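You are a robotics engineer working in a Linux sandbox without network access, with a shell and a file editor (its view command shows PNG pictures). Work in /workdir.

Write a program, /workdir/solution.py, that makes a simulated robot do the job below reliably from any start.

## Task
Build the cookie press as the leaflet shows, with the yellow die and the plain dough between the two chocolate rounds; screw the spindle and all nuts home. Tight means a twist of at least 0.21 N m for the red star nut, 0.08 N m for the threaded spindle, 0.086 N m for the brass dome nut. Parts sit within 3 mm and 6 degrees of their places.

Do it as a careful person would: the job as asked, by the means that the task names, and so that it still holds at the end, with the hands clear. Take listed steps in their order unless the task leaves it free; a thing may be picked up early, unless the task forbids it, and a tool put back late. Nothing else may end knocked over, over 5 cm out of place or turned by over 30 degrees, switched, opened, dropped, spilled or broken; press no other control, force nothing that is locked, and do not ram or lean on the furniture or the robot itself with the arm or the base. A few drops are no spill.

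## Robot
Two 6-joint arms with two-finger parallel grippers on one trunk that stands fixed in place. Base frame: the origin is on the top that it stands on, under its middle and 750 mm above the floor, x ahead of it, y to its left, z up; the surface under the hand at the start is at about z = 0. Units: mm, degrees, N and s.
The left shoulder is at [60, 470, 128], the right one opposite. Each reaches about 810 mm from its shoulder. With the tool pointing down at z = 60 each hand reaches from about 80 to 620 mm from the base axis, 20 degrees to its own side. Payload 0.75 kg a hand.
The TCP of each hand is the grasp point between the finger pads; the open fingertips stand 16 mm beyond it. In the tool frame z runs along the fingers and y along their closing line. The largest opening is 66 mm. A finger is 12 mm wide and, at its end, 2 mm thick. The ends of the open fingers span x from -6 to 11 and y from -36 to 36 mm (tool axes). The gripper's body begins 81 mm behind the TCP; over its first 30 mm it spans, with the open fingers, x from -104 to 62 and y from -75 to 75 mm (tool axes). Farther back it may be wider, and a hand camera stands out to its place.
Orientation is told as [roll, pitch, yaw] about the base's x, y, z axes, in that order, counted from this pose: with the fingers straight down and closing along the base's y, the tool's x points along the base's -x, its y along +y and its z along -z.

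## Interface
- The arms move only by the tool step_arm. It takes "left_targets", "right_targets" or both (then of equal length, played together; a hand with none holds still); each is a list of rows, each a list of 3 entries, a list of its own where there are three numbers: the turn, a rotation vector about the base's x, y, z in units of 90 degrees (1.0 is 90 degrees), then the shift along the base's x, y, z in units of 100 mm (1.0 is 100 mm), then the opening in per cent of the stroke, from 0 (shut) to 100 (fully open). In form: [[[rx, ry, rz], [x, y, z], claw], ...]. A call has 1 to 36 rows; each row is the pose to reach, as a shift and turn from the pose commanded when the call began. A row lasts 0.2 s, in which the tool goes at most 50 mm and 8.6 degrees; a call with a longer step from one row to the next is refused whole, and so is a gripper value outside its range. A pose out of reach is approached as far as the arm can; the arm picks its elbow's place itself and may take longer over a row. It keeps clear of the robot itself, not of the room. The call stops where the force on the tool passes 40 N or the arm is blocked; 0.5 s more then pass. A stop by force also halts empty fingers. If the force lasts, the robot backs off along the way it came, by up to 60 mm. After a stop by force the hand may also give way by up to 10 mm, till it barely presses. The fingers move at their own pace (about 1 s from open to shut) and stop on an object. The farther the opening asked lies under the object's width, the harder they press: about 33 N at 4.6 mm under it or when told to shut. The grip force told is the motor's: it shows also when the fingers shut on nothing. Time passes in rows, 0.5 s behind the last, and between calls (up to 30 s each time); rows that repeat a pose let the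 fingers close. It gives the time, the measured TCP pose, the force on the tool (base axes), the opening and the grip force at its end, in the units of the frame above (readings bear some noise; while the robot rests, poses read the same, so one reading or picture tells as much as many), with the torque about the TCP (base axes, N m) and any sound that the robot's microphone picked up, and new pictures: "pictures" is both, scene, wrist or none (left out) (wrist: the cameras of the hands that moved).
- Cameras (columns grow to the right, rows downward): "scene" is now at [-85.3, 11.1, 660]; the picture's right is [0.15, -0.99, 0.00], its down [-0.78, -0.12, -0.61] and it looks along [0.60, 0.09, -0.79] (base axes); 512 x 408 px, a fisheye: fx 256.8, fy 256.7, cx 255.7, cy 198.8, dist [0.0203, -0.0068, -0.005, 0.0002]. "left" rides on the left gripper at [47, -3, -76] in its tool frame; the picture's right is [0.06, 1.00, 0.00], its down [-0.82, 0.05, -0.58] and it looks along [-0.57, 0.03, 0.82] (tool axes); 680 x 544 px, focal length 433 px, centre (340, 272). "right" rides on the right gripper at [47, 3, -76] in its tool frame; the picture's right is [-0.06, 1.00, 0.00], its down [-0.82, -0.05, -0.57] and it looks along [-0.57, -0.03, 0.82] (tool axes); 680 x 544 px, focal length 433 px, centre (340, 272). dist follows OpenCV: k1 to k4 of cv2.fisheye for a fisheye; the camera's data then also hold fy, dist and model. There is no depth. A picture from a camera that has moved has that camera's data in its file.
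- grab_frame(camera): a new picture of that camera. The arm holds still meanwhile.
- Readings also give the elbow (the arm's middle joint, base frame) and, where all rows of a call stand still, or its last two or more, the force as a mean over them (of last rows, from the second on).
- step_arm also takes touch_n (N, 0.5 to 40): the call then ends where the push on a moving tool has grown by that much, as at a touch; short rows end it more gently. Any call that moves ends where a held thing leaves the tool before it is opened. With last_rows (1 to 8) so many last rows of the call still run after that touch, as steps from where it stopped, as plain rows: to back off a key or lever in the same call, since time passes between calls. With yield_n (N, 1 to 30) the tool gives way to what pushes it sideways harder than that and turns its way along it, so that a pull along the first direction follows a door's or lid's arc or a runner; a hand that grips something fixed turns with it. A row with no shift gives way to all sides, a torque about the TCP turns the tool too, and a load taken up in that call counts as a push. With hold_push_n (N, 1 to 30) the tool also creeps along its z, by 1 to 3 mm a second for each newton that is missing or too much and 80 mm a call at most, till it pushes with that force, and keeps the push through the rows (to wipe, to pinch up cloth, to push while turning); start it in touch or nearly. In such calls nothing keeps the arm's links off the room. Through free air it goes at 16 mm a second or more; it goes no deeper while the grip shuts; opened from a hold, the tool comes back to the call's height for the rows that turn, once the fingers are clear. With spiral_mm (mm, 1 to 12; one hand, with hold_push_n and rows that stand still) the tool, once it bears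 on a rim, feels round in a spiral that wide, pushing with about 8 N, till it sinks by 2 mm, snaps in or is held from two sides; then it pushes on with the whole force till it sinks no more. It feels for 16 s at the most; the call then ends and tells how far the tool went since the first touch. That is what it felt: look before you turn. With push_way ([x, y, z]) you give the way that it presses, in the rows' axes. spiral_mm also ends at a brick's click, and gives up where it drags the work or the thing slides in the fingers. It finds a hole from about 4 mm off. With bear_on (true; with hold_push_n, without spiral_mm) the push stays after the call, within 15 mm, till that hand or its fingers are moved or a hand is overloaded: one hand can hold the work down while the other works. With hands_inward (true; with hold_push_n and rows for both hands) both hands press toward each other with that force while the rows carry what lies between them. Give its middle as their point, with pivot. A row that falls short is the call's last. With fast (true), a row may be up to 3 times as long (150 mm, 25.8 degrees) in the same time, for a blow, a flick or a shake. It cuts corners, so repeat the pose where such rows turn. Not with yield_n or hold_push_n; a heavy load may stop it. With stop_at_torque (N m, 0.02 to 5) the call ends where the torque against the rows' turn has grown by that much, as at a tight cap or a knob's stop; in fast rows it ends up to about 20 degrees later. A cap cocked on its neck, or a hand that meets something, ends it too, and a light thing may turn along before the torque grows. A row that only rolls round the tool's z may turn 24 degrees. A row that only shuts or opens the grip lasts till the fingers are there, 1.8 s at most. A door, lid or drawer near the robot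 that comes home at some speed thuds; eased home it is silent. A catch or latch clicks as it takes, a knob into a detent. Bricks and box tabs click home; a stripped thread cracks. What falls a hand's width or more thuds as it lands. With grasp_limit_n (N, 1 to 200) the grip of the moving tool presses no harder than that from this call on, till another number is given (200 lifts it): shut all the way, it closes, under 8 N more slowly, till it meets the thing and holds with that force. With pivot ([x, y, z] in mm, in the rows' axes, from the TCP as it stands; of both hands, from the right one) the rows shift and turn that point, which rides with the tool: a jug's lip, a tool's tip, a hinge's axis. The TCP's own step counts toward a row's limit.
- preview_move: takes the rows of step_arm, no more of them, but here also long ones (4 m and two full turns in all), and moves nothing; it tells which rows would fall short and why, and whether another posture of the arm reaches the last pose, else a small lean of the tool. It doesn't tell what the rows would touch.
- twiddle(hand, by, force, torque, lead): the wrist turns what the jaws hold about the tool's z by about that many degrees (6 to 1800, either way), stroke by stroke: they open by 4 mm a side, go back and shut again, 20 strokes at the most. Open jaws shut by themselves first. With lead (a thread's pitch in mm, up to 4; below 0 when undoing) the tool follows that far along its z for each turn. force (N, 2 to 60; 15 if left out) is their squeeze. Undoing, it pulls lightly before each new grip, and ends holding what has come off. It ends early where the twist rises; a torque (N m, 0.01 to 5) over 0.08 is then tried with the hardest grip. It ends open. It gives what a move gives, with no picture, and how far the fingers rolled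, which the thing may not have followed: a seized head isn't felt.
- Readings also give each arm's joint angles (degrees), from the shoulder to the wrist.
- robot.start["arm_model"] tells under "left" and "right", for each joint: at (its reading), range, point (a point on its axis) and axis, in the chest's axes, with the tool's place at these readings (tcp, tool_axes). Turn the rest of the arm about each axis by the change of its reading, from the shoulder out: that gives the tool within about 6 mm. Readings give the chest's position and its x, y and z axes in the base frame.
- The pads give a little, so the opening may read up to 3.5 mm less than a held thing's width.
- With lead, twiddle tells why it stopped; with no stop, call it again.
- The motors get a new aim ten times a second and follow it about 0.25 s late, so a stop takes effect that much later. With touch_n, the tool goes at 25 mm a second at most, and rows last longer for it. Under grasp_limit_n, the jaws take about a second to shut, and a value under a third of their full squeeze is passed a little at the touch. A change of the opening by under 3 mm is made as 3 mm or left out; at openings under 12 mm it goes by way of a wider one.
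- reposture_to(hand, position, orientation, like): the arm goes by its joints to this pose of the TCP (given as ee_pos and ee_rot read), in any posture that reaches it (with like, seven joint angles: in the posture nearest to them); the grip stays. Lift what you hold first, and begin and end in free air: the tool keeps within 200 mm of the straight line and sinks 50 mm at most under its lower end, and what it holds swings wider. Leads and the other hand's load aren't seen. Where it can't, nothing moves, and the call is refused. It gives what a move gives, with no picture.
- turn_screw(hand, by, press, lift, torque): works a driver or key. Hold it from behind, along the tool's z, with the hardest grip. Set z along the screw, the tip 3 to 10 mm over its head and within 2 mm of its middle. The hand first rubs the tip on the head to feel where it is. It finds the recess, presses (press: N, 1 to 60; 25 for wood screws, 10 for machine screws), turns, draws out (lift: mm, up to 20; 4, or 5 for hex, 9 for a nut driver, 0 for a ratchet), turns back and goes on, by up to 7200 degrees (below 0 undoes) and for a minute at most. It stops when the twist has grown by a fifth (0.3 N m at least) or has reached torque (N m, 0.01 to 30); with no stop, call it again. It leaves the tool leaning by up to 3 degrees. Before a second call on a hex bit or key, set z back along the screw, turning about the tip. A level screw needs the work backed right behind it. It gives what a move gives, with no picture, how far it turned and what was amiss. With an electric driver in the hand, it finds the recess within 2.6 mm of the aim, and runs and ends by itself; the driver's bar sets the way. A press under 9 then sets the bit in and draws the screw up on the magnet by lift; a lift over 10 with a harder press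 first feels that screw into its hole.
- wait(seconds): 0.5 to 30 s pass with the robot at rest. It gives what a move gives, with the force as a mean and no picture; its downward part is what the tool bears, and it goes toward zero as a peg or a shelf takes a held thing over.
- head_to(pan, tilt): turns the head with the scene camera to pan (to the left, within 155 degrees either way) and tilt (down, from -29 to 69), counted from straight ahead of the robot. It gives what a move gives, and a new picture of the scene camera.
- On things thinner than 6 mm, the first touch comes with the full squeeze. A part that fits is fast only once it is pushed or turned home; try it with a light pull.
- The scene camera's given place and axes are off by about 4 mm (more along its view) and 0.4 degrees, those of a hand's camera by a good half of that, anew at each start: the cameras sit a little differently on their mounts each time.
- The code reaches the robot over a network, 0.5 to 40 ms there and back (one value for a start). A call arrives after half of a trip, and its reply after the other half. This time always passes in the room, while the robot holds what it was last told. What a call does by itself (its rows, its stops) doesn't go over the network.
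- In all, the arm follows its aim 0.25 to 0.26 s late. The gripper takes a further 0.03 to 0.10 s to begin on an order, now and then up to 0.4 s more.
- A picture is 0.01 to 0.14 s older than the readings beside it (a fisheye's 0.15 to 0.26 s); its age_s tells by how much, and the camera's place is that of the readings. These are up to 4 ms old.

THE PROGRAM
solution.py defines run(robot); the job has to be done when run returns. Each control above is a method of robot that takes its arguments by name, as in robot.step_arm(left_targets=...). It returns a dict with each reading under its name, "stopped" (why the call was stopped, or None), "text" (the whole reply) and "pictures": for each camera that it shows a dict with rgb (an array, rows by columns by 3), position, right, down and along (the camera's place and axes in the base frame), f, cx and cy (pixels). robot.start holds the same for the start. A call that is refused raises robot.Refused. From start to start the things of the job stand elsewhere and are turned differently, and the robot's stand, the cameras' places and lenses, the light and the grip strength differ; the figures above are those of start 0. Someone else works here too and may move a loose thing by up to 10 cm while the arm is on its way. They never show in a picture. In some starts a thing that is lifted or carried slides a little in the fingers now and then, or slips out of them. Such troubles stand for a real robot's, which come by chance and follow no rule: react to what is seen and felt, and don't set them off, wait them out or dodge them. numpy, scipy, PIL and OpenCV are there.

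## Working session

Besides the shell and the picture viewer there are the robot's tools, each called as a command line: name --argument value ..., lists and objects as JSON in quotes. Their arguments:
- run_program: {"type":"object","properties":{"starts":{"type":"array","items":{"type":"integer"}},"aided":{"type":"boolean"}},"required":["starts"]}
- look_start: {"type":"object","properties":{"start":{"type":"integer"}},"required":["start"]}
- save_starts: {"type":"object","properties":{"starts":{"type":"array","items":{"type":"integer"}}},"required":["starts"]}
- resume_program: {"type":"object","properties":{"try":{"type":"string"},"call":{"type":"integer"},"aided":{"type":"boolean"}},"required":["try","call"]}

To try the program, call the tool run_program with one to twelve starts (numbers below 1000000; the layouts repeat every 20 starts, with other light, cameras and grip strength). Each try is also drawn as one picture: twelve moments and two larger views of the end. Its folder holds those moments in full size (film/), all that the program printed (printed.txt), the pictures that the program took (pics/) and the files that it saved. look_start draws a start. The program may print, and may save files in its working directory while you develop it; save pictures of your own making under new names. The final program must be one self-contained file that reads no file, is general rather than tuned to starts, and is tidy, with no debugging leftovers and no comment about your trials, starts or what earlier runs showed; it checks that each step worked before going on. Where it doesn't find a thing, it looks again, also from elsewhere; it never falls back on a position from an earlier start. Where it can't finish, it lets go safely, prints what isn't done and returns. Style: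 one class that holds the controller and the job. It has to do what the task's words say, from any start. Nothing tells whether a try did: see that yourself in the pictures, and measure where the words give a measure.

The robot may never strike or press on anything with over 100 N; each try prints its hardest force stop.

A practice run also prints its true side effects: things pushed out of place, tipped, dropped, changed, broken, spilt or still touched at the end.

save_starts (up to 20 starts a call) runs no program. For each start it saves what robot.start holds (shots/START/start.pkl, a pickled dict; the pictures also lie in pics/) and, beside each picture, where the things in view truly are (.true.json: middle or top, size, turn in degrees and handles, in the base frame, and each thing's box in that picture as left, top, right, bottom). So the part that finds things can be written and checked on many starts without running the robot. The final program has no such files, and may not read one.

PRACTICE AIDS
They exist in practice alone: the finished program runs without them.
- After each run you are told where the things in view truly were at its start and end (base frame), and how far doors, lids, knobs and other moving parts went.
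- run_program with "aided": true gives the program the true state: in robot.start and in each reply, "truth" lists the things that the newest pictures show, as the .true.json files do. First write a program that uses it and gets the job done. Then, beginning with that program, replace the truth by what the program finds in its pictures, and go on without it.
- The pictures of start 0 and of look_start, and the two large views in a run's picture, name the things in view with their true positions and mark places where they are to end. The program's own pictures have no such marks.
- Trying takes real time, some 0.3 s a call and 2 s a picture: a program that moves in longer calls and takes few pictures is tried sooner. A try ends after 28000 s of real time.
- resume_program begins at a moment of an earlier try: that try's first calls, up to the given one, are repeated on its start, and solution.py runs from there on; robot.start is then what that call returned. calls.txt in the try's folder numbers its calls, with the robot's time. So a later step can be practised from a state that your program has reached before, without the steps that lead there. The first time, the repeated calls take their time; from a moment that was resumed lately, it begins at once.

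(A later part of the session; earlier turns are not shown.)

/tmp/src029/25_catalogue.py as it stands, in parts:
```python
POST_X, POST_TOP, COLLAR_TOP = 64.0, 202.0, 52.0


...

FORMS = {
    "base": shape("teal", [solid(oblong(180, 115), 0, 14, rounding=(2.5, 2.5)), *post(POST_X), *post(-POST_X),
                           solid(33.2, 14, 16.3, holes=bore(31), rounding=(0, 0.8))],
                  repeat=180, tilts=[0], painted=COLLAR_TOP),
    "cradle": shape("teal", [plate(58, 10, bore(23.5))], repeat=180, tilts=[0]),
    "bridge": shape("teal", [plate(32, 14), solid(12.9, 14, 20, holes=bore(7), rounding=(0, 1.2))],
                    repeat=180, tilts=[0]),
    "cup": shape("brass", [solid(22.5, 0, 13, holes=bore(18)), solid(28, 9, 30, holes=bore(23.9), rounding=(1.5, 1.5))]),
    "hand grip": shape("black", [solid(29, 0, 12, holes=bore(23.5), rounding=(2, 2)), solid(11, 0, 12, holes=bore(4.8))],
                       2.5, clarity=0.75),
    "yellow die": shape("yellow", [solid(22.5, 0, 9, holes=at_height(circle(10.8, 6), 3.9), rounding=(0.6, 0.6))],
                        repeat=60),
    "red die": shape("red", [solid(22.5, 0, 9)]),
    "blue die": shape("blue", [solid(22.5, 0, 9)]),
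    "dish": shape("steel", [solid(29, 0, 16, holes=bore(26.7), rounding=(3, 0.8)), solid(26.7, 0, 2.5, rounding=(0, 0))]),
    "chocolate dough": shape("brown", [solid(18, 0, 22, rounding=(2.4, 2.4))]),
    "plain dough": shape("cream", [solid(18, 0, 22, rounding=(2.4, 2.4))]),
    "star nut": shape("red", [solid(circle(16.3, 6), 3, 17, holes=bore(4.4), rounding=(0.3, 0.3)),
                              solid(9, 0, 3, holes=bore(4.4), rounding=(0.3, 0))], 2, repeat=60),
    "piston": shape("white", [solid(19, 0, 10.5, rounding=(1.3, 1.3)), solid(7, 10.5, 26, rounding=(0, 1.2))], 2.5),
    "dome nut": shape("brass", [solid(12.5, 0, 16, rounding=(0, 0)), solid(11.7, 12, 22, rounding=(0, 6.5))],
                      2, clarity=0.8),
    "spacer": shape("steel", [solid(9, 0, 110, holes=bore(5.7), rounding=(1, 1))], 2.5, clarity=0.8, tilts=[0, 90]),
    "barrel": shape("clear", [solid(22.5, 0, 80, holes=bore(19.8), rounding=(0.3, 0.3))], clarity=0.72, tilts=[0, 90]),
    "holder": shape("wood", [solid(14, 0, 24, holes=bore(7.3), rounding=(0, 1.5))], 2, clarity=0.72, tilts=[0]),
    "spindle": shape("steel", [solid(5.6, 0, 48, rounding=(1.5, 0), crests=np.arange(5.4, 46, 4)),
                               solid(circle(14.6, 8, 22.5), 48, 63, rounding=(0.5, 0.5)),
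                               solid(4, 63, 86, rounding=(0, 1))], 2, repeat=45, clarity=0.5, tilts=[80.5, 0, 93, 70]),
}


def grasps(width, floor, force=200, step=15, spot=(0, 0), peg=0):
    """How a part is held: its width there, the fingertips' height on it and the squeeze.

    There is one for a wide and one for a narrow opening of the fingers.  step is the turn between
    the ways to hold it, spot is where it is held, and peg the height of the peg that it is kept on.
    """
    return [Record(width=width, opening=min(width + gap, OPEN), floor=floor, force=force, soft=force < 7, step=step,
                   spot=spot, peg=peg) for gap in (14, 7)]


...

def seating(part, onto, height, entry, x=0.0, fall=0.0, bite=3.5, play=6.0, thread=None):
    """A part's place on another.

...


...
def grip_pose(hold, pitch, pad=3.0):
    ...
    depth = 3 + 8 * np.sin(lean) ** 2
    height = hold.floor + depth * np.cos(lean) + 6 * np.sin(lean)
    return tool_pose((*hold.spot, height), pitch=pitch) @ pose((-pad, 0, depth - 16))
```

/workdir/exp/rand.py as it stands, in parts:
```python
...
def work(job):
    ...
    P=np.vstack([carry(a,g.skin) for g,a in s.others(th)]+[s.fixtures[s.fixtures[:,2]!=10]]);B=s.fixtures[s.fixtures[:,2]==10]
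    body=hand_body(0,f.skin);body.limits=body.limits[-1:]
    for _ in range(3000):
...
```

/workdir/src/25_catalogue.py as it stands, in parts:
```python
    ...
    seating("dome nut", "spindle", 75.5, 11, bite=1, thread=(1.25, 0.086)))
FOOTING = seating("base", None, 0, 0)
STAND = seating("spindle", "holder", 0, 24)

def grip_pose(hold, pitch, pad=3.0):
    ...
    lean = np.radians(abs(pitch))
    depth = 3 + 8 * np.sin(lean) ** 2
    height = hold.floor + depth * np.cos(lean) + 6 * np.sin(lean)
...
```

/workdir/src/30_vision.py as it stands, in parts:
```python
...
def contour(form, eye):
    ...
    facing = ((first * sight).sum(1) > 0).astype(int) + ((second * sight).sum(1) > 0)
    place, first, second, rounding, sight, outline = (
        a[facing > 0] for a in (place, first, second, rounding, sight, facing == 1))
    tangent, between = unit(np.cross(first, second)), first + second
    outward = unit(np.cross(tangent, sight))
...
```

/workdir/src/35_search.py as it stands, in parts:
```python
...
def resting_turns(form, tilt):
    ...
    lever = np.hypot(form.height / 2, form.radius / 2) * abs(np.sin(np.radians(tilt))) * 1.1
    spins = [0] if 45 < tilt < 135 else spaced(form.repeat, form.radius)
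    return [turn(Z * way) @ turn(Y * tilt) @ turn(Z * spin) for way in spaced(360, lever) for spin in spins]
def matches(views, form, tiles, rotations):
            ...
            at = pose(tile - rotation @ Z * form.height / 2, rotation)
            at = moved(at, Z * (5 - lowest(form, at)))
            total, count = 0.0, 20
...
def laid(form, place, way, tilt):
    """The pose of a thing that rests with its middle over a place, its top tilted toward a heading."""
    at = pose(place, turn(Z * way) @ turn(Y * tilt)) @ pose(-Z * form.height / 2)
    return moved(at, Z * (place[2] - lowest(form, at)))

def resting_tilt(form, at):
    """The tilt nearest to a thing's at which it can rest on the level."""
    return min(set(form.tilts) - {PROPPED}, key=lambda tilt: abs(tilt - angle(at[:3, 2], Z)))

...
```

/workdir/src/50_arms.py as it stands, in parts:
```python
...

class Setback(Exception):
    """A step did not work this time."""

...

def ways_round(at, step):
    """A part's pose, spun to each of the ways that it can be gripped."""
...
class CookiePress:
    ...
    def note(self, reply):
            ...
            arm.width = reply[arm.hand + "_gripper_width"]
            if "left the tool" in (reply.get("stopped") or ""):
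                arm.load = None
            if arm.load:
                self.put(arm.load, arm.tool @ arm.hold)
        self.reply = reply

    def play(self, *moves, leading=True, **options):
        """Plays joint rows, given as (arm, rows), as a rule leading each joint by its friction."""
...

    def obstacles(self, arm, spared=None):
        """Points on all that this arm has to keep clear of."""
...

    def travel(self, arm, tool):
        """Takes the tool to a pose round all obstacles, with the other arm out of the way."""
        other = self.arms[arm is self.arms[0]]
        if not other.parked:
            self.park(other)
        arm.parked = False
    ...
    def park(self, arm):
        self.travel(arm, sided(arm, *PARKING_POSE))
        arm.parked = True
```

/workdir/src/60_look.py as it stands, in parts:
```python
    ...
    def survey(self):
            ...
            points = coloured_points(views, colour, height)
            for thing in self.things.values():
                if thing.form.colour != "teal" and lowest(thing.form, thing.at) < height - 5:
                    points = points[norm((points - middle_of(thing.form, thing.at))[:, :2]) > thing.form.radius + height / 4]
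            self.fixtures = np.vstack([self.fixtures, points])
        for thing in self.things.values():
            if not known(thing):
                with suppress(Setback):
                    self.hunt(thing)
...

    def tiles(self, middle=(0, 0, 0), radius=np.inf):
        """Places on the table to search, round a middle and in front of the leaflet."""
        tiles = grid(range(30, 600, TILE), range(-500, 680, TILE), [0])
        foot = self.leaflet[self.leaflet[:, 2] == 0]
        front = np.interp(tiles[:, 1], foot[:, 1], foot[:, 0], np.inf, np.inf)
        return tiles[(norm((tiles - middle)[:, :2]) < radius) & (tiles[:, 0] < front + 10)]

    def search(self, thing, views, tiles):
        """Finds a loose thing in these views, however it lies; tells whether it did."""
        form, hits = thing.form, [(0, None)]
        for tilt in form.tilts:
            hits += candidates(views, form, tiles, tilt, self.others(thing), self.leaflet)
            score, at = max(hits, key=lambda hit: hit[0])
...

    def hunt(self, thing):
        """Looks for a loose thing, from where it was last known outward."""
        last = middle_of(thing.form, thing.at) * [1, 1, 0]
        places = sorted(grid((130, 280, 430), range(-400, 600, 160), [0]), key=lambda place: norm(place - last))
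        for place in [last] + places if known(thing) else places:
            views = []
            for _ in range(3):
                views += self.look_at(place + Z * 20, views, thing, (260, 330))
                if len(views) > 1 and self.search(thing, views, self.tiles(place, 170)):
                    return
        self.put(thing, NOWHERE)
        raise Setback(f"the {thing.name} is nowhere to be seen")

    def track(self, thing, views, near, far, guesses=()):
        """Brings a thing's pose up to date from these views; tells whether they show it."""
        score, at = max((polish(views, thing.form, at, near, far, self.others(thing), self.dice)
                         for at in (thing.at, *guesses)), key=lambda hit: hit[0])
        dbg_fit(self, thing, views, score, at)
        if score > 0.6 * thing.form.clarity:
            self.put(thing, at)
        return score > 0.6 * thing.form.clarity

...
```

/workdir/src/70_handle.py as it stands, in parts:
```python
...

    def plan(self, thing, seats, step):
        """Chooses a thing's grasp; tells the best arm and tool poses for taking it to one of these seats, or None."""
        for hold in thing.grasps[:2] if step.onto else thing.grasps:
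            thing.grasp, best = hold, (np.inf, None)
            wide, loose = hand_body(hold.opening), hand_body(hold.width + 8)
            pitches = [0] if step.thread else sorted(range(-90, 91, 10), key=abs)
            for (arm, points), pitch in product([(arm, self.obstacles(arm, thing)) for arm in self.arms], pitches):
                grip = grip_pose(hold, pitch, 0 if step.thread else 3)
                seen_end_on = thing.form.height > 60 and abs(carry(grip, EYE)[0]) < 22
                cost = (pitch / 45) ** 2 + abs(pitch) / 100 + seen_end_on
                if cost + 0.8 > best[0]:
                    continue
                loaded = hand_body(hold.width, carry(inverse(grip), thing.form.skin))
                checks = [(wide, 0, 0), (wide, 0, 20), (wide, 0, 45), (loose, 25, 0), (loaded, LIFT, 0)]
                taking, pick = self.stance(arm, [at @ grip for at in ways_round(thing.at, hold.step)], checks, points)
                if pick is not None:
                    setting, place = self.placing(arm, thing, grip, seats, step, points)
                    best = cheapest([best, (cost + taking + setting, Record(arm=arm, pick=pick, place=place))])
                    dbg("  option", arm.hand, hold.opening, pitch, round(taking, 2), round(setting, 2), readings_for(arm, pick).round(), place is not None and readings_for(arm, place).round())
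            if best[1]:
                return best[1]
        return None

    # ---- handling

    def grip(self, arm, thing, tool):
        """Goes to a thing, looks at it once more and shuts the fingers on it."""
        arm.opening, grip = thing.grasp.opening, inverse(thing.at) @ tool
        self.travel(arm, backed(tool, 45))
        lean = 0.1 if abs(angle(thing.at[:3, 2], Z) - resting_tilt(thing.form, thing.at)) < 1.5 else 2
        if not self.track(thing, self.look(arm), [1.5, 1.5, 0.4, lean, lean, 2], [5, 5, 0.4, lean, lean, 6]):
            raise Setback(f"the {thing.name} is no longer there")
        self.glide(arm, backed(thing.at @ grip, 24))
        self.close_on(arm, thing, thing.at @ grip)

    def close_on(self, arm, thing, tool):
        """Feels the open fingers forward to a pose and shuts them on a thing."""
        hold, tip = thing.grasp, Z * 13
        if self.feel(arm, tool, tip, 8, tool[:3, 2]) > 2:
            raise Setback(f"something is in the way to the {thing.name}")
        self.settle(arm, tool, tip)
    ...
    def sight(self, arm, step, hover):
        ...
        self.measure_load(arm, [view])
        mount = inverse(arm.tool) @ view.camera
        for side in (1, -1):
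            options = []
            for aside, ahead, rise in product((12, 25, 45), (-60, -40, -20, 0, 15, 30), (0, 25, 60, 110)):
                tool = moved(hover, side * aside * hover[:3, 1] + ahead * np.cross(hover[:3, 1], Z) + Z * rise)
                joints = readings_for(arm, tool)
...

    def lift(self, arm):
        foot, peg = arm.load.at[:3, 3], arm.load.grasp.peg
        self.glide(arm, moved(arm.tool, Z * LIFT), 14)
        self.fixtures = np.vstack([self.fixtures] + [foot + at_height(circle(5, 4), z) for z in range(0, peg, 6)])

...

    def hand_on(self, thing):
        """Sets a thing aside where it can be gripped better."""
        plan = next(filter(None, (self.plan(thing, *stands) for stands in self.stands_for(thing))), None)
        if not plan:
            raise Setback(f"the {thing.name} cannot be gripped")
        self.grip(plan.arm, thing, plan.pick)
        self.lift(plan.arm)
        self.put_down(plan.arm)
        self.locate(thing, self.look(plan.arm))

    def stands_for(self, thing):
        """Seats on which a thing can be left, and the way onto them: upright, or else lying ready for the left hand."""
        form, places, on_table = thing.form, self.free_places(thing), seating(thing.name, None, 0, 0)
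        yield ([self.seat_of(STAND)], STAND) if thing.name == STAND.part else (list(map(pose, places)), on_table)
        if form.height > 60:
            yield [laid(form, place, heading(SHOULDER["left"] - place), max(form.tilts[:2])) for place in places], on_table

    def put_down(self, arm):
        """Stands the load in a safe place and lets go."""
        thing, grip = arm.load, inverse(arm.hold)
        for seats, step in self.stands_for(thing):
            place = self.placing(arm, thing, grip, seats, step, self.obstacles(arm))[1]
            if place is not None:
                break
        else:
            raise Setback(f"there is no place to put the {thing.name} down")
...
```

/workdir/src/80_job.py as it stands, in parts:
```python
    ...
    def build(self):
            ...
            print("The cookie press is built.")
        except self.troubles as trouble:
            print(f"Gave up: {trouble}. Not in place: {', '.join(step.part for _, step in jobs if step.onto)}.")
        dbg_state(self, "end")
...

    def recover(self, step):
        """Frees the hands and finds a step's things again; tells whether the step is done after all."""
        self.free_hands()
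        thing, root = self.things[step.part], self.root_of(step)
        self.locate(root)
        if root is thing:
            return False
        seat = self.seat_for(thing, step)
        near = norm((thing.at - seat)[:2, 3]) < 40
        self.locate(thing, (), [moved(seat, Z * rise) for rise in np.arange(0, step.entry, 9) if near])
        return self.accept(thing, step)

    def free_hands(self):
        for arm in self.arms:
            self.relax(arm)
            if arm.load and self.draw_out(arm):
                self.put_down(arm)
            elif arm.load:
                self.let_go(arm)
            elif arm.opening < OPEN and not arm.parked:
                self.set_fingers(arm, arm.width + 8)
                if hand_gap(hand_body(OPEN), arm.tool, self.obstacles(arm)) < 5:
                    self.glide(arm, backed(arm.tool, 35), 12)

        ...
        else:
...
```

```bash
cd /workdir && cat > /tmp/e.py <<'E'
from ed import *
# --- forms
fn('shape','''
def shape(colour, solids, spacing=3.0, repeat=0, clarity=0.85, tilts=(0, 90), reversible=False, painted=np.inf):
    """A kind of thing.

    repeat is the turn about its z after which it is the same again (0 if it is round), clarity
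    the evidence that good pictures give of it, and tilts are those at which it rests on the level.
    A reversible thing is the same upside down.  It has its colour up to the height `painted`.
    """
    edges, flanks = edge_table(solids, spacing), flank_table(solids, spacing)
    skin = [edges[:, :3]] + [at_height(circle(r, max(6, int(r))) + [x, y], z) for x, y, z, r in flanks[::2]]
    skin = np.vstack(skin)
    height, radius = skin[:, 2].max(), norm(skin[:, :2]).max()
    propped = [abs(tilt - PROPPED) for tilt in tilts if tilt % 180 == 0 and max(height, radius) < 40]
    return Record(solids=solids, edges=edges, flanks=flanks, skin=skin, height=height, radius=radius, tall=height > 60,
                  colour=colour, repeat=repeat, clarity=clarity, tilts=tilts, propped=propped, reversible=reversible,
                  painted=painted)
''')
s=open('src/25_catalogue.py').read()
a=s.index('FORMS = {');b=s.index('def seating')
s=s[:a]+'''FORMS = {
    "base": shape("teal", [solid(oblong(180, 115), 0, 14, rounding=(2.5, 2.5)), *post(POST_X), *post(-POST_X),
                           solid(33.2, 14, 16.3, holes=bore(31), rounding=(0, 0.8))],
                  repeat=180, tilts=[0], painted=COLLAR_TOP),
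    "cradle": shape("teal", [plate(58, 10, bore(23.5))], repeat=180, tilts=[0]),
    "bridge": shape("teal", [plate(32, 14), solid(12.9, 14, 20, holes=bore(7), rounding=(0, 1.2))],
                    repeat=180, tilts=[0, 180]),
    "cup": shape("brass", [solid(22.5, 0, 13, holes=bore(18)), solid(28, 9, 30, holes=bore(23.9), rounding=(1.5, 1.5))],
                 tilts=[0, 90, 180]),
    "hand grip": shape("black", [solid(29, 0, 12, holes=bore(23.5), rounding=(2, 2)), solid(11, 0, 12, holes=bore(4.8))],
                       2.5, clarity=0.75, reversible=True),
    "yellow die": shape("yellow", [solid(22.5, 0, 9, holes=at_height(circle(10.8, 6), 3.9), rounding=(0.6, 0.6))],
                        repeat=60, reversible=True),
    "red die": shape("red", [solid(22.5, 0, 9)]),
    "blue die": shape("blue", [solid(22.5, 0, 9)]),
    "dish": shape("steel", [solid(29, 0, 16, holes=bore(26.7), rounding=(3, 0.8)), solid(26.7, 0, 2.5, rounding=(0, 0))],
                  tilts=[0, 90, 180]),
    "chocolate dough": shape("brown", [solid(18, 0, 22, rounding=(2.4, 2.4))], reversible=True),
    "plain dough": shape("cream", [solid(18, 0, 22, rounding=(2.4, 2.4))], reversible=True),
    "star nut": shape("red", [solid(circle(16.3, 6), 3, 17, holes=bore(4.4), rounding=(0.3, 0.3)),
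                              solid(9, 0, 3, holes=bore(4.4), rounding=(0.3, 0))], 2, repeat=60, tilts=[0, 90, 180]),
    "piston": shape("white", [solid(19, 0, 10.5, rounding=(1.3, 1.3)), solid(7, 10.5, 26, rounding=(0, 1.2))], 2.5,
                    tilts=[0, 90, 128]),
    "dome nut": shape("brass", [solid(12.5, 0, 16, rounding=(0, 0)), solid(11.7, 12, 22, rounding=(0, 6.5))],
                      2, tilts=[0, 90, 180]),
    "spacer": shape("steel", [solid(9, 0, 110, holes=bore(5.7), rounding=(1, 1))], 2.5, clarity=0.8, reversible=True),
    "barrel": shape("clear", [solid(22.5, 0, 80, holes=bore(19.8), rounding=(0.3, 0.3))], clarity=0.72, reversible=True),
    "holder": shape("wood", [solid(14, 0, 24, holes=bore(7.3), rounding=(0, 1.5))], 2, clarity=0.72, tilts=[0]),
    "spindle": shape("steel", [solid(5.6, 0, 48, rounding=(1.5, 0), crests=np.arange(5.4, 46, 4)),
                               solid(circle(14.6, 8, 22.5), 48, 63, rounding=(0.5, 0.5)),
                               solid(4, 63, 86, rounding=(0, 1))], 2, repeat=45, clarity=0.5, tilts=[0, 80.5, 93, 70]),
}


def grasps(width, floor, ceiling=0, force=200, step=15, spot=(0, 0)):
    """How a part is held: its width there, the fingertips' height on it from above or from below, and the squeeze.

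    There is one for a wide and one for a narrow opening of the fingers.  step is the turn between
    the ways to hold it, and spot is where it is held.
    """
    return [Record(width=width, opening=min(width + gap, OPEN), floor=floor, ceiling=ceiling, force=force,
                   soft=force < 7, step=step, spot=spot) for gap in (14, 7)]


# A part is fitted with its first kind of grasp; the others serve to set it aside or to turn it over.
GRASPS = {
    "base": grasps(18, 37), "dish": grasps(58, 8, 11), "yellow die": grasps(45, 4.8), "cup": grasps(56, 15, 19),
    "cradle": grasps(58, 1.8, step=180, spot=(8, 0)) + grasps(5.5, 1.8, step=180, spot=(0, 26)),
    "barrel": grasps(45, 55, force=15) + grasps(45, 32, force=15),
    "chocolate dough": grasps(36, 11, force=3.5), "plain dough": grasps(36, 11, force=3.5),
    "piston": grasps(14, 13) + grasps(38, 1.8, 10), "spacer": grasps(18, 88) + grasps(18, 50),
    "bridge": grasps(32, 2.5, step=180) + grasps(26, 15.2) + grasps(32, 2.5, 10, step=180, spot=(24, 0)),
    "star nut": grasps(28, 5, 12, step=60), "spindle": grasps(27, 49, step=45) + grasps(11, 32),
    "hand grip": grasps(58, 2), "dome nut": grasps(25, 3, 9)}


'''+s[b:]
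open('src/25_catalogue.py','w').write(s)
sub('''    height = hold.floor + depth * np.cos(lean) + 6 * np.sin(lean)
''','''    margin = depth * abs(np.cos(lean)) + 6 * np.sin(lean)
    height = hold.floor + margin if abs(pitch) <= 90 else hold.ceiling - margin
''')
sub('POST_X, POST_TOP, COLLAR_TOP = 64.0, 202.0, 52.0','POST_X, POST_TOP, COLLAR_TOP = 64.0, 202.0, 52.0\nPEG = grid((-4, 4), (-4, 4), range(0, 35, 6))  # what a spacer is kept on')
# --- vision
sub('''    place, first, second, rounding, sight, outline = (
        a[facing > 0] for a in (place, first, second, rounding, sight, facing == 1))
''','''    shows = (facing == 1) | (facing == 2) & (rounding[:, 0] < 4)
    place, first, second, rounding, sight, outline = (
        a[shows] for a in (place, first, second, rounding, sight, facing == 1))
''')
# --- body
fn('hand_body','''
def hand_pieces(opening):
    fingers = [finger_corners(opening, 1), finger_corners(opening, -1)]
    return fingers + [np.array(list(product(*box)), float) for box in HAND_BOXES]


def hand_points(opening):
    return np.vstack([np.linspace(a, b, 12) for piece in hand_pieces(opening) for a, b in combinations(piece, 2)])


def hand_body(opening, load=None):
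    """The hand at this opening, with the points of what it holds."""
    bodies = hand_pieces(opening) + ([] if load is None else [load])
    return Record(limits=np.array([(body @ FACES.T).max(0) for body in bodies], np.float32),
                  corners=np.vstack(bodies))
''')
# --- search
sub("spins = [0] if 45 < tilt < 135","spins = [90] if 45 < tilt < 135")
sub('''    at = pose(place, turn(Z * way) @ turn(Y * tilt)) @ pose(-Z * form.height / 2)
''','''    at = spun(pose(place, turn(Z * way) @ turn(Y * tilt)), 90 * (0 < tilt < 180)) @ pose(-Z * form.height / 2)
''')
sub("min(set(form.tilts) - {PROPPED}, key","min(form.tilts, key")
fn('candidates','''
def candidates(views, form, tiles, tilt, others, possible):
    """Evidence and pose of the likeliest possible places of a form on these tiles."""
    picked = []
    for _, at in matches(views, form, tiles, resting_turns(form, tilt)):
        near = sum(norm(middle_of(form, at) - middle_of(form, place)) < 12 for place in picked)
        if len(picked) < 6 and near < 2 and possible(at):
            picked.append(at)
    found = [at_rest(views, form, at, others) for at in picked]
    return [hit for hit in found if possible(hit[1])]
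''')
sub("at = moved(at, Z * (5 - lowest(form, at)))","at = moved(at, Z * (tile[2] + 5 - lowest(form, at)))")
E
./py /tmp/e.py; grep -n "tilts\|height > 60\|peg" src/*.py | grep -v "^src/2"
```

```text
src/35_search.py:99:    return min(form.tilts, key=lambda tilt: abs(tilt - angle(at[:3, 2], Z)))
src/60_look.py:114:        for tilt in form.tilts:
src/70_handle.py:41:                seen_end_on = thing.form.height > 60 and abs(carry(grip, EYE)[0]) < 22
src/70_handle.py:225:        foot, peg = arm.load.at[:3, 3], arm.load.grasp.peg
src/70_handle.py:227:        self.fixtures = np.vstack([self.fixtures] + [foot + at_height(circle(5, 4), z) for z in range(0, peg, 6)])
src/70_handle.py:249:        if form.height > 60:
src/70_handle.py:250:            yield [laid(form, place, heading(SHOULDER["left"] - place), max(form.tilts[:2])) for place in places], on_table
```

```bash
cd /workdir && cat > /tmp/e.py <<'E'
from ed import *
sub('''def grasps(width, floor, ceiling=0, force=200, step=15, spot=(0, 0)):''','''def grasps(width, floor, ceiling=0, force=200, step=15, spot=(0, 0), reach=8):''')
sub('''    the ways to hold it, and spot is where it is held.
''','''    the ways to hold it, spot is where it is held, and reach how much deeper it is taken from the side.
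''')
sub("soft=force < 7, step=step, spot=spot)","soft=force < 7, step=step, spot=spot, reach=reach)")
sub('"spacer": grasps(18, 88) + grasps(18, 50)','"spacer": grasps(18, 88, reach=3) + grasps(18, 50, reach=3)')
sub("grasps(11, 32)","grasps(11, 26, reach=1)")
sub("depth = 3 + 8 * np.sin(lean) ** 2","depth = 3 + hold.reach * np.sin(lean) ** 2")
sub('''FOOTING = seating("base", None, 0, 0)
''','''FOOTING, TABLE = seating("base", None, 0, 0), seating(None, None, 0, 0)
''')
# --- arms
sub('''class Setback(Exception):
''','''class Failure(Exception):
    """The job cannot be finished."""


class Setback(Failure):
''')
sub('''def ways_round(at, step):''','''def portable(thing):
    return thing.name != FOOTING.part


def toppled(thing):
    return portable(thing) and angle(thing.at[:3, 2], Z) > 5


def ways_up(thing):
    """A thing's pose; for a reversible one that lies, also with its ends swapped."""
    swapped = thing.at @ pose(Z * thing.form.height, DOWN)
    return [thing.at, swapped] if thing.form.reversible and thing.at[2, 2] < 0.5 else [thing.at]


def ways_round(at, step):''')
sub('''            if "left the tool" in (reply.get("stopped") or ""):
                arm.load = None
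            if arm.load:
                self.put(arm.load, arm.tool @ arm.hold)
''','''            if arm.load:
                self.put(arm.load, arm.tool @ arm.hold)
            if "left the tool" in (reply.get("stopped") or ""):
                arm.load = None
''')
fn('obstacles','''
    def partner(self, arm):
        return self.arms[arm is self.arms[0]]

    def obstacles(self, arm, spared=None):
        """Points on all that this arm has to keep clear of; the other hand will be parked unless both are at work."""
        other = self.partner(arm)
        spared = [thing.name for root in (spared, arm.load) if root for thing in self.family(root)]
        if other.load or not (arm.parked or other.parked):
            hand = carry(other.tool, hand_points(other.width))
        else:
            hand = carry(sided(other, *PARKING_POSE), hand_body(OPEN).corners)
        return np.vstack([self.fixtures, hand] + [carry(thing.at, thing.form.skin[::2])
                                                  for thing in self.things.values() if thing.name not in spared])
''')
sub('''    def travel(self, arm, tool):
        """Takes the tool to a pose round all obstacles, with the other arm out of the way."""
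        other = self.arms[arm is self.arms[0]]
        if not other.parked:
''','''    def travel(self, arm, tool, alone=True):
        """Takes the tool to a pose round all obstacles, as a rule with an idle other arm out of the way."""
        other = self.partner(arm)
        if alone and not (other.parked or other.load):
''')
sub("self.travel(arm, sided(arm, *PARKING_POSE))","self.travel(arm, sided(arm, *PARKING_POSE), alone=False)")
# --- looking
sub('''        for thing in self.things.values():
            if not known(thing):
                with suppress(Setback):
                    self.hunt(thing)
''','''        for thing in self.things.values():
            if not known(thing):
                with suppress(Failure):
                    self.hunt(thing)
            if thing.form is FORMS["spacer"] and not toppled(thing):
                self.fixtures = np.vstack([self.fixtures, carry(thing.at, PEG)])
''')
fn('tiles','''
    def tiles(self, middle=(0, 0, 0), radius=np.inf):
        """Places to search, on the table and the fitted plates, round a middle and in front of the leaflet."""
        plates = [carry(thing.at, grid((-TILE, 0, TILE), [0], [thing.form.solids[0].top - 5]))
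                  for thing in self.things.values() if thing.parent and thing.form.colour == "teal"]
        tiles = np.vstack([grid(range(30, 600, TILE), range(-500, 680, TILE), [0])] + plates)
        foot = self.leaflet[self.leaflet[:, 2] == 0]
        front = np.interp(tiles[:, 1], foot[:, 1], foot[:, 0], np.inf, np.inf)
        return tiles[(norm((tiles - middle)[:, :2]) < radius) & (tiles[:, 0] < front + 10)]
''')
fn('search','''
    def search(self, thing, views, tiles, needed=0.7, enough=0.92):
        """Finds a loose thing in these views, however it lies; tells whether it did.

        needed and enough are shares of the evidence that good pictures give of it.
        """
        form, kin, hits = thing.form, [member.name for member in self.family(thing)], [(0, NOWHERE)]
        strangers = [(other.form, other.at) for other in self.things.values() if other.name not in kin]

        def possible(place):
            return norm(self.leaflet - middle_of(form, place)).min() > 16 and not overlaps(form, place, strangers)

        for tilt in [*form.tilts, *form.propped]:
            hits += candidates(views, form, tiles, tilt, self.others(thing), possible)
            score, at = max(hits, key=lambda hit: hit[0] + 0.02 * hit[1][2, 2])
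            if score > enough * form.clarity:
                break
        dbg("search", thing.name, round(score, 2), middle_of(form, at), angle(at[:3, 2], Z).round(), {round(angle(h[1][:3, 2], Z) / 10) * 10: round(float(h[0]), 2) for h in sorted(hits, key=lambda h: h[0]) if h[0] > 0.7 * score})
        if score > needed * form.clarity:
            self.put(thing, at)
        return score > needed * form.clarity
''')
fn('hunt','''
    def hunt(self, thing):
        """Looks for a loose thing, from where it was last known outward."""
        last, missed_before = middle_of(thing.form, thing.at) * [1, 1, 0], not known(thing)
        places = sorted(grid((130, 280, 430), range(-400, 600, 160), [0]), key=lambda place: norm(place - last))
        for place in places if missed_before else [last] + places:
            views = []
            for _ in range(3):
                views += self.look_at(place + Z * 20, views, thing, (260, 330))
                if len(views) > 1 and self.search(thing, views, self.tiles(place, 170), 0.55) and self.confirm(thing, views):
                    return
        self.put(thing, NOWHERE)
        raise (Failure if missed_before else Setback)(f"the {thing.name} is nowhere to be seen")

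    def confirm(self, thing, views):
        """Looks straight at a thing that has been glimpsed, to see how it lies; tells whether it is there."""
        middle = middle_of(thing.form, thing.at)
        for _ in range(2):
            views = views + self.look_at(middle, views, thing, (210, 280))
        return self.search(thing, views, self.tiles(middle, 60), enough=np.inf)
''')
# --- planning
fn('plan','''
    def plan(self, thing, seats, step):
        """Chooses a thing's grasp; tells the best arm and tool poses for taking it to one of these seats, or None.

        With no seats, the thing only has to be lifted.
        """
        reaches = [(arm, self.obstacles(arm, thing)) for arm in self.arms]
        for hold in thing.grasps[:2] if step.onto else thing.grasps:
            thing.grasp, best = hold, (np.inf, None)
            wide, loose = hand_body(hold.opening), hand_body(hold.width + 8)
            limit = 0 if step.thread else 180 if hold.ceiling and not seats else 90
            for (arm, points), pitch, at in product(reaches, sorted(range(-limit, limit + 1, 10), key=abs), ways_up(thing)):
                grip = grip_pose(hold, pitch, 0 if step.thread else 3)
                seen_end_on = thing.form.tall and abs(carry(grip, EYE)[0]) < 22
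                lean = pitch if seats else abs(pitch) - angle(at[:3, 2], Z)
                cost = (lean / 45) ** 2 + abs(lean) / 100 + seen_end_on
                if cost + 0.8 > best[0] or hand_gap(loose, grip, thing.form.skin) < 0:
                    continue
                loaded = hand_body(hold.width, carry(inverse(grip), thing.form.skin))
                checks = [(wide, 0, 0), (wide, 0, 20), (wide, 0, 45), (loose, 25, 0), (loaded, LIFT, 0)]
                taking, pick = self.stance(arm, [way @ grip for way in ways_round(at, hold.step)], checks, points)
                if pick is not None:
                    setting, place = self.placing(arm, thing, grip, seats, step, points) if seats else (0, None)
                    best = cheapest([best, (cost + taking + setting, Record(arm=arm, at=at, pick=pick, place=place))])
                    dbg("  option", arm.hand, hold.opening, pitch, round(taking, 2), round(setting, 2), readings_for(arm, pick).round(), place is not None and readings_for(arm, place).round())
            if best[1]:
                thing.at = best[1].at
                return best[1]
        return None

    def meetings(self, arm):
        """Ways for the other hand to take the load over; each is a cost, the giver's tool pose and the taker's grip."""
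        other, hold, giver = self.partner(arm), arm.load.grasps[0], hand_points(arm.width)
        grips = [way @ grip_pose(hold, pitch) for way in ways_round(pose(), hold.step) for pitch in (-25, 0, 25)]
        gaps = [hand_gap(hand_body(hold.width), arm.hold @ grip, giver) for grip in grips]
        grips = [grip for grip, gap in zip(grips, gaps) if gap > max(1, 0.8 * max(gaps))]
        checks = [(hand_body(OPEN), 0, back) for back in (0, 45)]
        around = self.obstacles(arm), self.obstacles(other, arm.load)
        for station in self.dice.uniform((180, -150, 120, -180, -90, -180), (380, 150, 350, 180, 90, 180), (2000, 6)):
            giving, tool = self.stance(arm, [tool_pose(station[:3], *station[3:])], checks, around[0])
            if tool is not None:
                taking, take = self.stance(other, [tool @ arm.hold @ grip for grip in grips], checks, around[1])
                if take is not None:
                    yield giving + taking + station[2] / 200, tool, inverse(tool @ arm.hold) @ take
''')
sub('''        lean = 0.1 if abs(angle(thing.at[:3, 2], Z) - resting_tilt(thing.form, thing.at)) < 1.5 else 2
        if not self.track(thing, self.look(arm), [1.5, 1.5, 0.4, lean, lean, 2], [5, 5, 0.4, lean, lean, 6]):
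''','''        level = abs(angle(thing.at[:3, 2], Z) - resting_tilt(thing.form, thing.at)) < 1.5 and not self.partner(arm).load
        slack = [0.4, 0.1, 0.1] if level else [1, 2, 2]
        if not self.track(thing, self.look(arm), [1.5, 1.5, *slack, 2], [5, 5, *slack, 6]):
''')
sub('''        mount = inverse(arm.tool) @ view.camera
''','''        mount = inverse(arm.tool) @ view.camera
        nod = hover @ pose(rotation=turn(Y * max(angle(hover[:3, 0], Z) - 130, 0)))  # a low camera has to look down
''')
sub("tool = moved(hover, side * aside * hover[:3, 1]","tool = moved(nod, side * aside * hover[:3, 1]")
sub('''        for _ in range(3):
            plan = self.plan(thing, [self.seat_of(step)], step)
            if plan:
                break
            self.hand_on(thing)
''','''        root = self.root_of(step)
        for attempt in range(4):
            plan = self.plan(thing, [self.seat_of(step)], step)
            if plan:
                break
            self.hand_on(root if attempt == 1 and portable(root) else thing)
''')
fn('lift','''
    def lift(self, arm):
        self.glide(arm, moved(arm.tool, Z * LIFT), 14)
''')
fn('hand_on','''
    def hand_on(self, thing):
        """Sets a thing aside where it can be gripped better: upright, lying if it is tall, or by way of both hands."""
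        stands = self.stands_for(thing)[:1 + thing.form.tall]
        plan = next(filter(None, (self.plan(thing, *stand) for stand in stands + [([], TABLE)])), None)
        if not plan:
            raise Setback(f"the {thing.name} cannot be gripped")
        self.grip(plan.arm, thing, plan.pick)
        self.lift(plan.arm)
        arm = self.pass_over(plan.arm) if plan.place is None else plan.arm
        self.put_down(arm, stands)
        self.locate(thing, self.look(arm))

    def pass_over(self, arm):
        """Turns the load over by passing it to the other hand; tells that arm."""
        thing, other = arm.load, self.partner(arm)
        _, tool, grip = cheapest(self.meetings(arm), f"the {thing.name} cannot be turned over")
        dbg("PASS", thing.name, round(_, 2), tool[:3, 3], readings_for(arm, tool).round(), readings_for(other, tool @ arm.hold @ grip).round())
        self.travel(arm, tool)
        self.measure_load(arm, self.look(arm))
        thing.grasp = thing.grasps[0]
        self.grip(other, thing, thing.at @ grip)
        self.let_go(arm, OPEN)
        return other
''')
fn('stands_for','''
    def stands_for(self, thing):
        """For each tilt that a thing rests at, seats to leave it on and the way onto them."""
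        places = self.free_places(thing)
        stands = [([laid(thing.form, place, heading(SHOULDER["left"] - place), tilt) for place in places], TABLE)
                  for tilt in thing.form.tilts]
        return [([self.seat_of(STAND)], STAND)] + stands[1:2] if thing.name == STAND.part else stands
''')
sub('''    def put_down(self, arm):
        """Stands the load in a safe place and lets go."""''','''    def put_down(self, arm, stands):
        """Leaves the load on the first of these stands that the hand can set it on."""''')
sub("for seats, step in self.stands_for(thing):","for seats, step in stands:")
sub('''                self.put_down(arm)
''','''                self.put_down(arm, sorted(self.stands_for(arm.load), key=lambda stand: stand[1] is STAND))
''')
sub('''    def free_hands(self):
        for arm in self.arms:''','''    def free_hands(self):
        for arm in sorted(self.arms, key=lambda arm: bool(arm.load)):''')
# --- job
sub('''        except self.troubles as trouble:
            print(f"Gave up''','''        except (Failure, self.robot.Refused) as trouble:
            print(f"Gave up''')
fn('persist','''
    def persist(self, action, step, in_doubt=False):
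        """Tries a step again and again, sorting things out in between."""
        for _ in range(6):
            try:
                if not (in_doubt and self.recover(step)):
                    action(step)
                return
            except self.troubles as setback:
                dbg("SETBACK", step.part, setback)
                trouble, in_doubt = setback, True
        raise Failure(trouble)
''')
fn('recover','''
    def recover(self, step):
        """Frees the hands and finds a step's things again; tells whether the step is done after all."""
        self.free_hands()
        root = self.root_of(step)
        self.locate(root)
        if toppled(root):
            with suppress(Failure):  # the part may be hidden under it
                self.verify(step)
            self.hand_on(root)
        return step.onto and self.verify(step)

    def verify(self, step):
        """Finds a step's part again and sees to what was fitted in it before; tells whether it is in its place."""
        thing = self.things[step.part]
        seat, thing.parent = self.seat_for(thing, step), None
        near = norm((thing.at - seat)[:2, 3]) < 40
        self.locate(thing, (), [moved(seat, Z * rise) for rise in np.arange(0, step.entry, 9) if near])
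        for earlier in takewhile(lambda other: other is not step, LEAFLET):
            if earlier.onto == step.part:
                self.persist(self.fit_part, earlier, in_doubt=True)
        return self.accept(thing, step)
''')
sub('''        thing = self.things[step.part]
        if step.fall and''','''        thing = self.things[step.part]
        if toppled(self.root_of(step)):
            raise Setback(f"the {step.onto} is not upright")
        if step.fall and''')
E
./py /tmp/e.py; cat build.py lint.py; python build.py; python lint.py
```

```text
import sys,glob
s=''.join(open(f).read() for f in sorted(glob.glob('/workdir/src/*.py')))
if len(sys.argv)>1: s+=open('/workdir/dev_log.py').read()+''.join(open(f).read() for f in sys.argv[1:])
else: s=''.join(l for l in s.splitlines(True) if not l.strip().startswith('dbg'))
open('/workdir/solution.py','w').write(s)
compile(s,'solution.py','exec')
import ast,builtins,symtable,re
src=open('/workdir/solution.py').read();T=ast.parse(src)
top=symtable.symtable(src,'s','exec');G={s.get_name() for s in top.get_symbols() if s.is_assigned() or s.is_imported() or s.is_namespace()}|set(dir(builtins))|{'ROBOT'}
def walk(t):
    for s in t.get_symbols():
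        if s.is_global() and s.get_name() not in G: print('undefined',t.get_name(),s.get_name())
    for c in t.get_children(): walk(c)
walk(top)
C=[n for n in T.body if isinstance(n,ast.ClassDef) and n.name=='CookiePress'][0]
M={f.name:f for f in C.body if isinstance(f,ast.FunctionDef)};F={f.name:f for f in T.body if isinstance(f,ast.FunctionDef)}
A={n.attr for n in ast.walk(C) if isinstance(n,ast.Attribute) and isinstance(n.ctx,ast.Store)}
for n in ast.walk(T):
    if isinstance(n,ast.Attribute) and isinstance(n.value,ast.Name) and n.value.id=='self' and n.attr not in M and n.attr not in A: print('no attr',n.attr,n.lineno)
    if isinstance(n,ast.Call) and not any(isinstance(a,ast.Starred) for a in n.args):
        f,k=None,0
        if isinstance(n.func,ast.Attribute) and isinstance(n.func.value,ast.Name) and n.func.value.id=='self': f,k=M.get(n.func.attr),1
        elif isinstance(n.func,ast.Name): f=F.get(n.func.id)
        if f and not f.args.vararg:
            m=len(f.args.args)-k
            if len(n.args)>m or len(n.args)+len(n.keywords)<m-len(f.args.defaults): print('args',f.name,n.lineno)
for name in list(M)+list(G-set(dir(builtins))):
    if len(re.findall(r'\b%s\b'%name,src))==1: print('never used',name)
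never used __init__
```

```bash
cd /workdir && ls && wc -l src/*.py
```

```text
ba0.py
ba1.py
build.py
dev_log.py
dv.py
ed.py
exp
fake.py
lg.py
lint.py
lv
mk.py
mont.py
pics
plot.py
py
runs
shots
sm
solution.py
src
start0
v
   210 src/10_geom.py
   100 src/15_body.py
    86 src/20_parts.py
   105 src/25_catalogue.py
   257 src/30_vision.py
   169 src/35_search.py
   118 src/40_calib.py
   300 src/50_arms.py
   179 src/60_look.py
   354 src/70_handle.py
   218 src/80_job.py
     4 src/90_run.py
  2100 total
```

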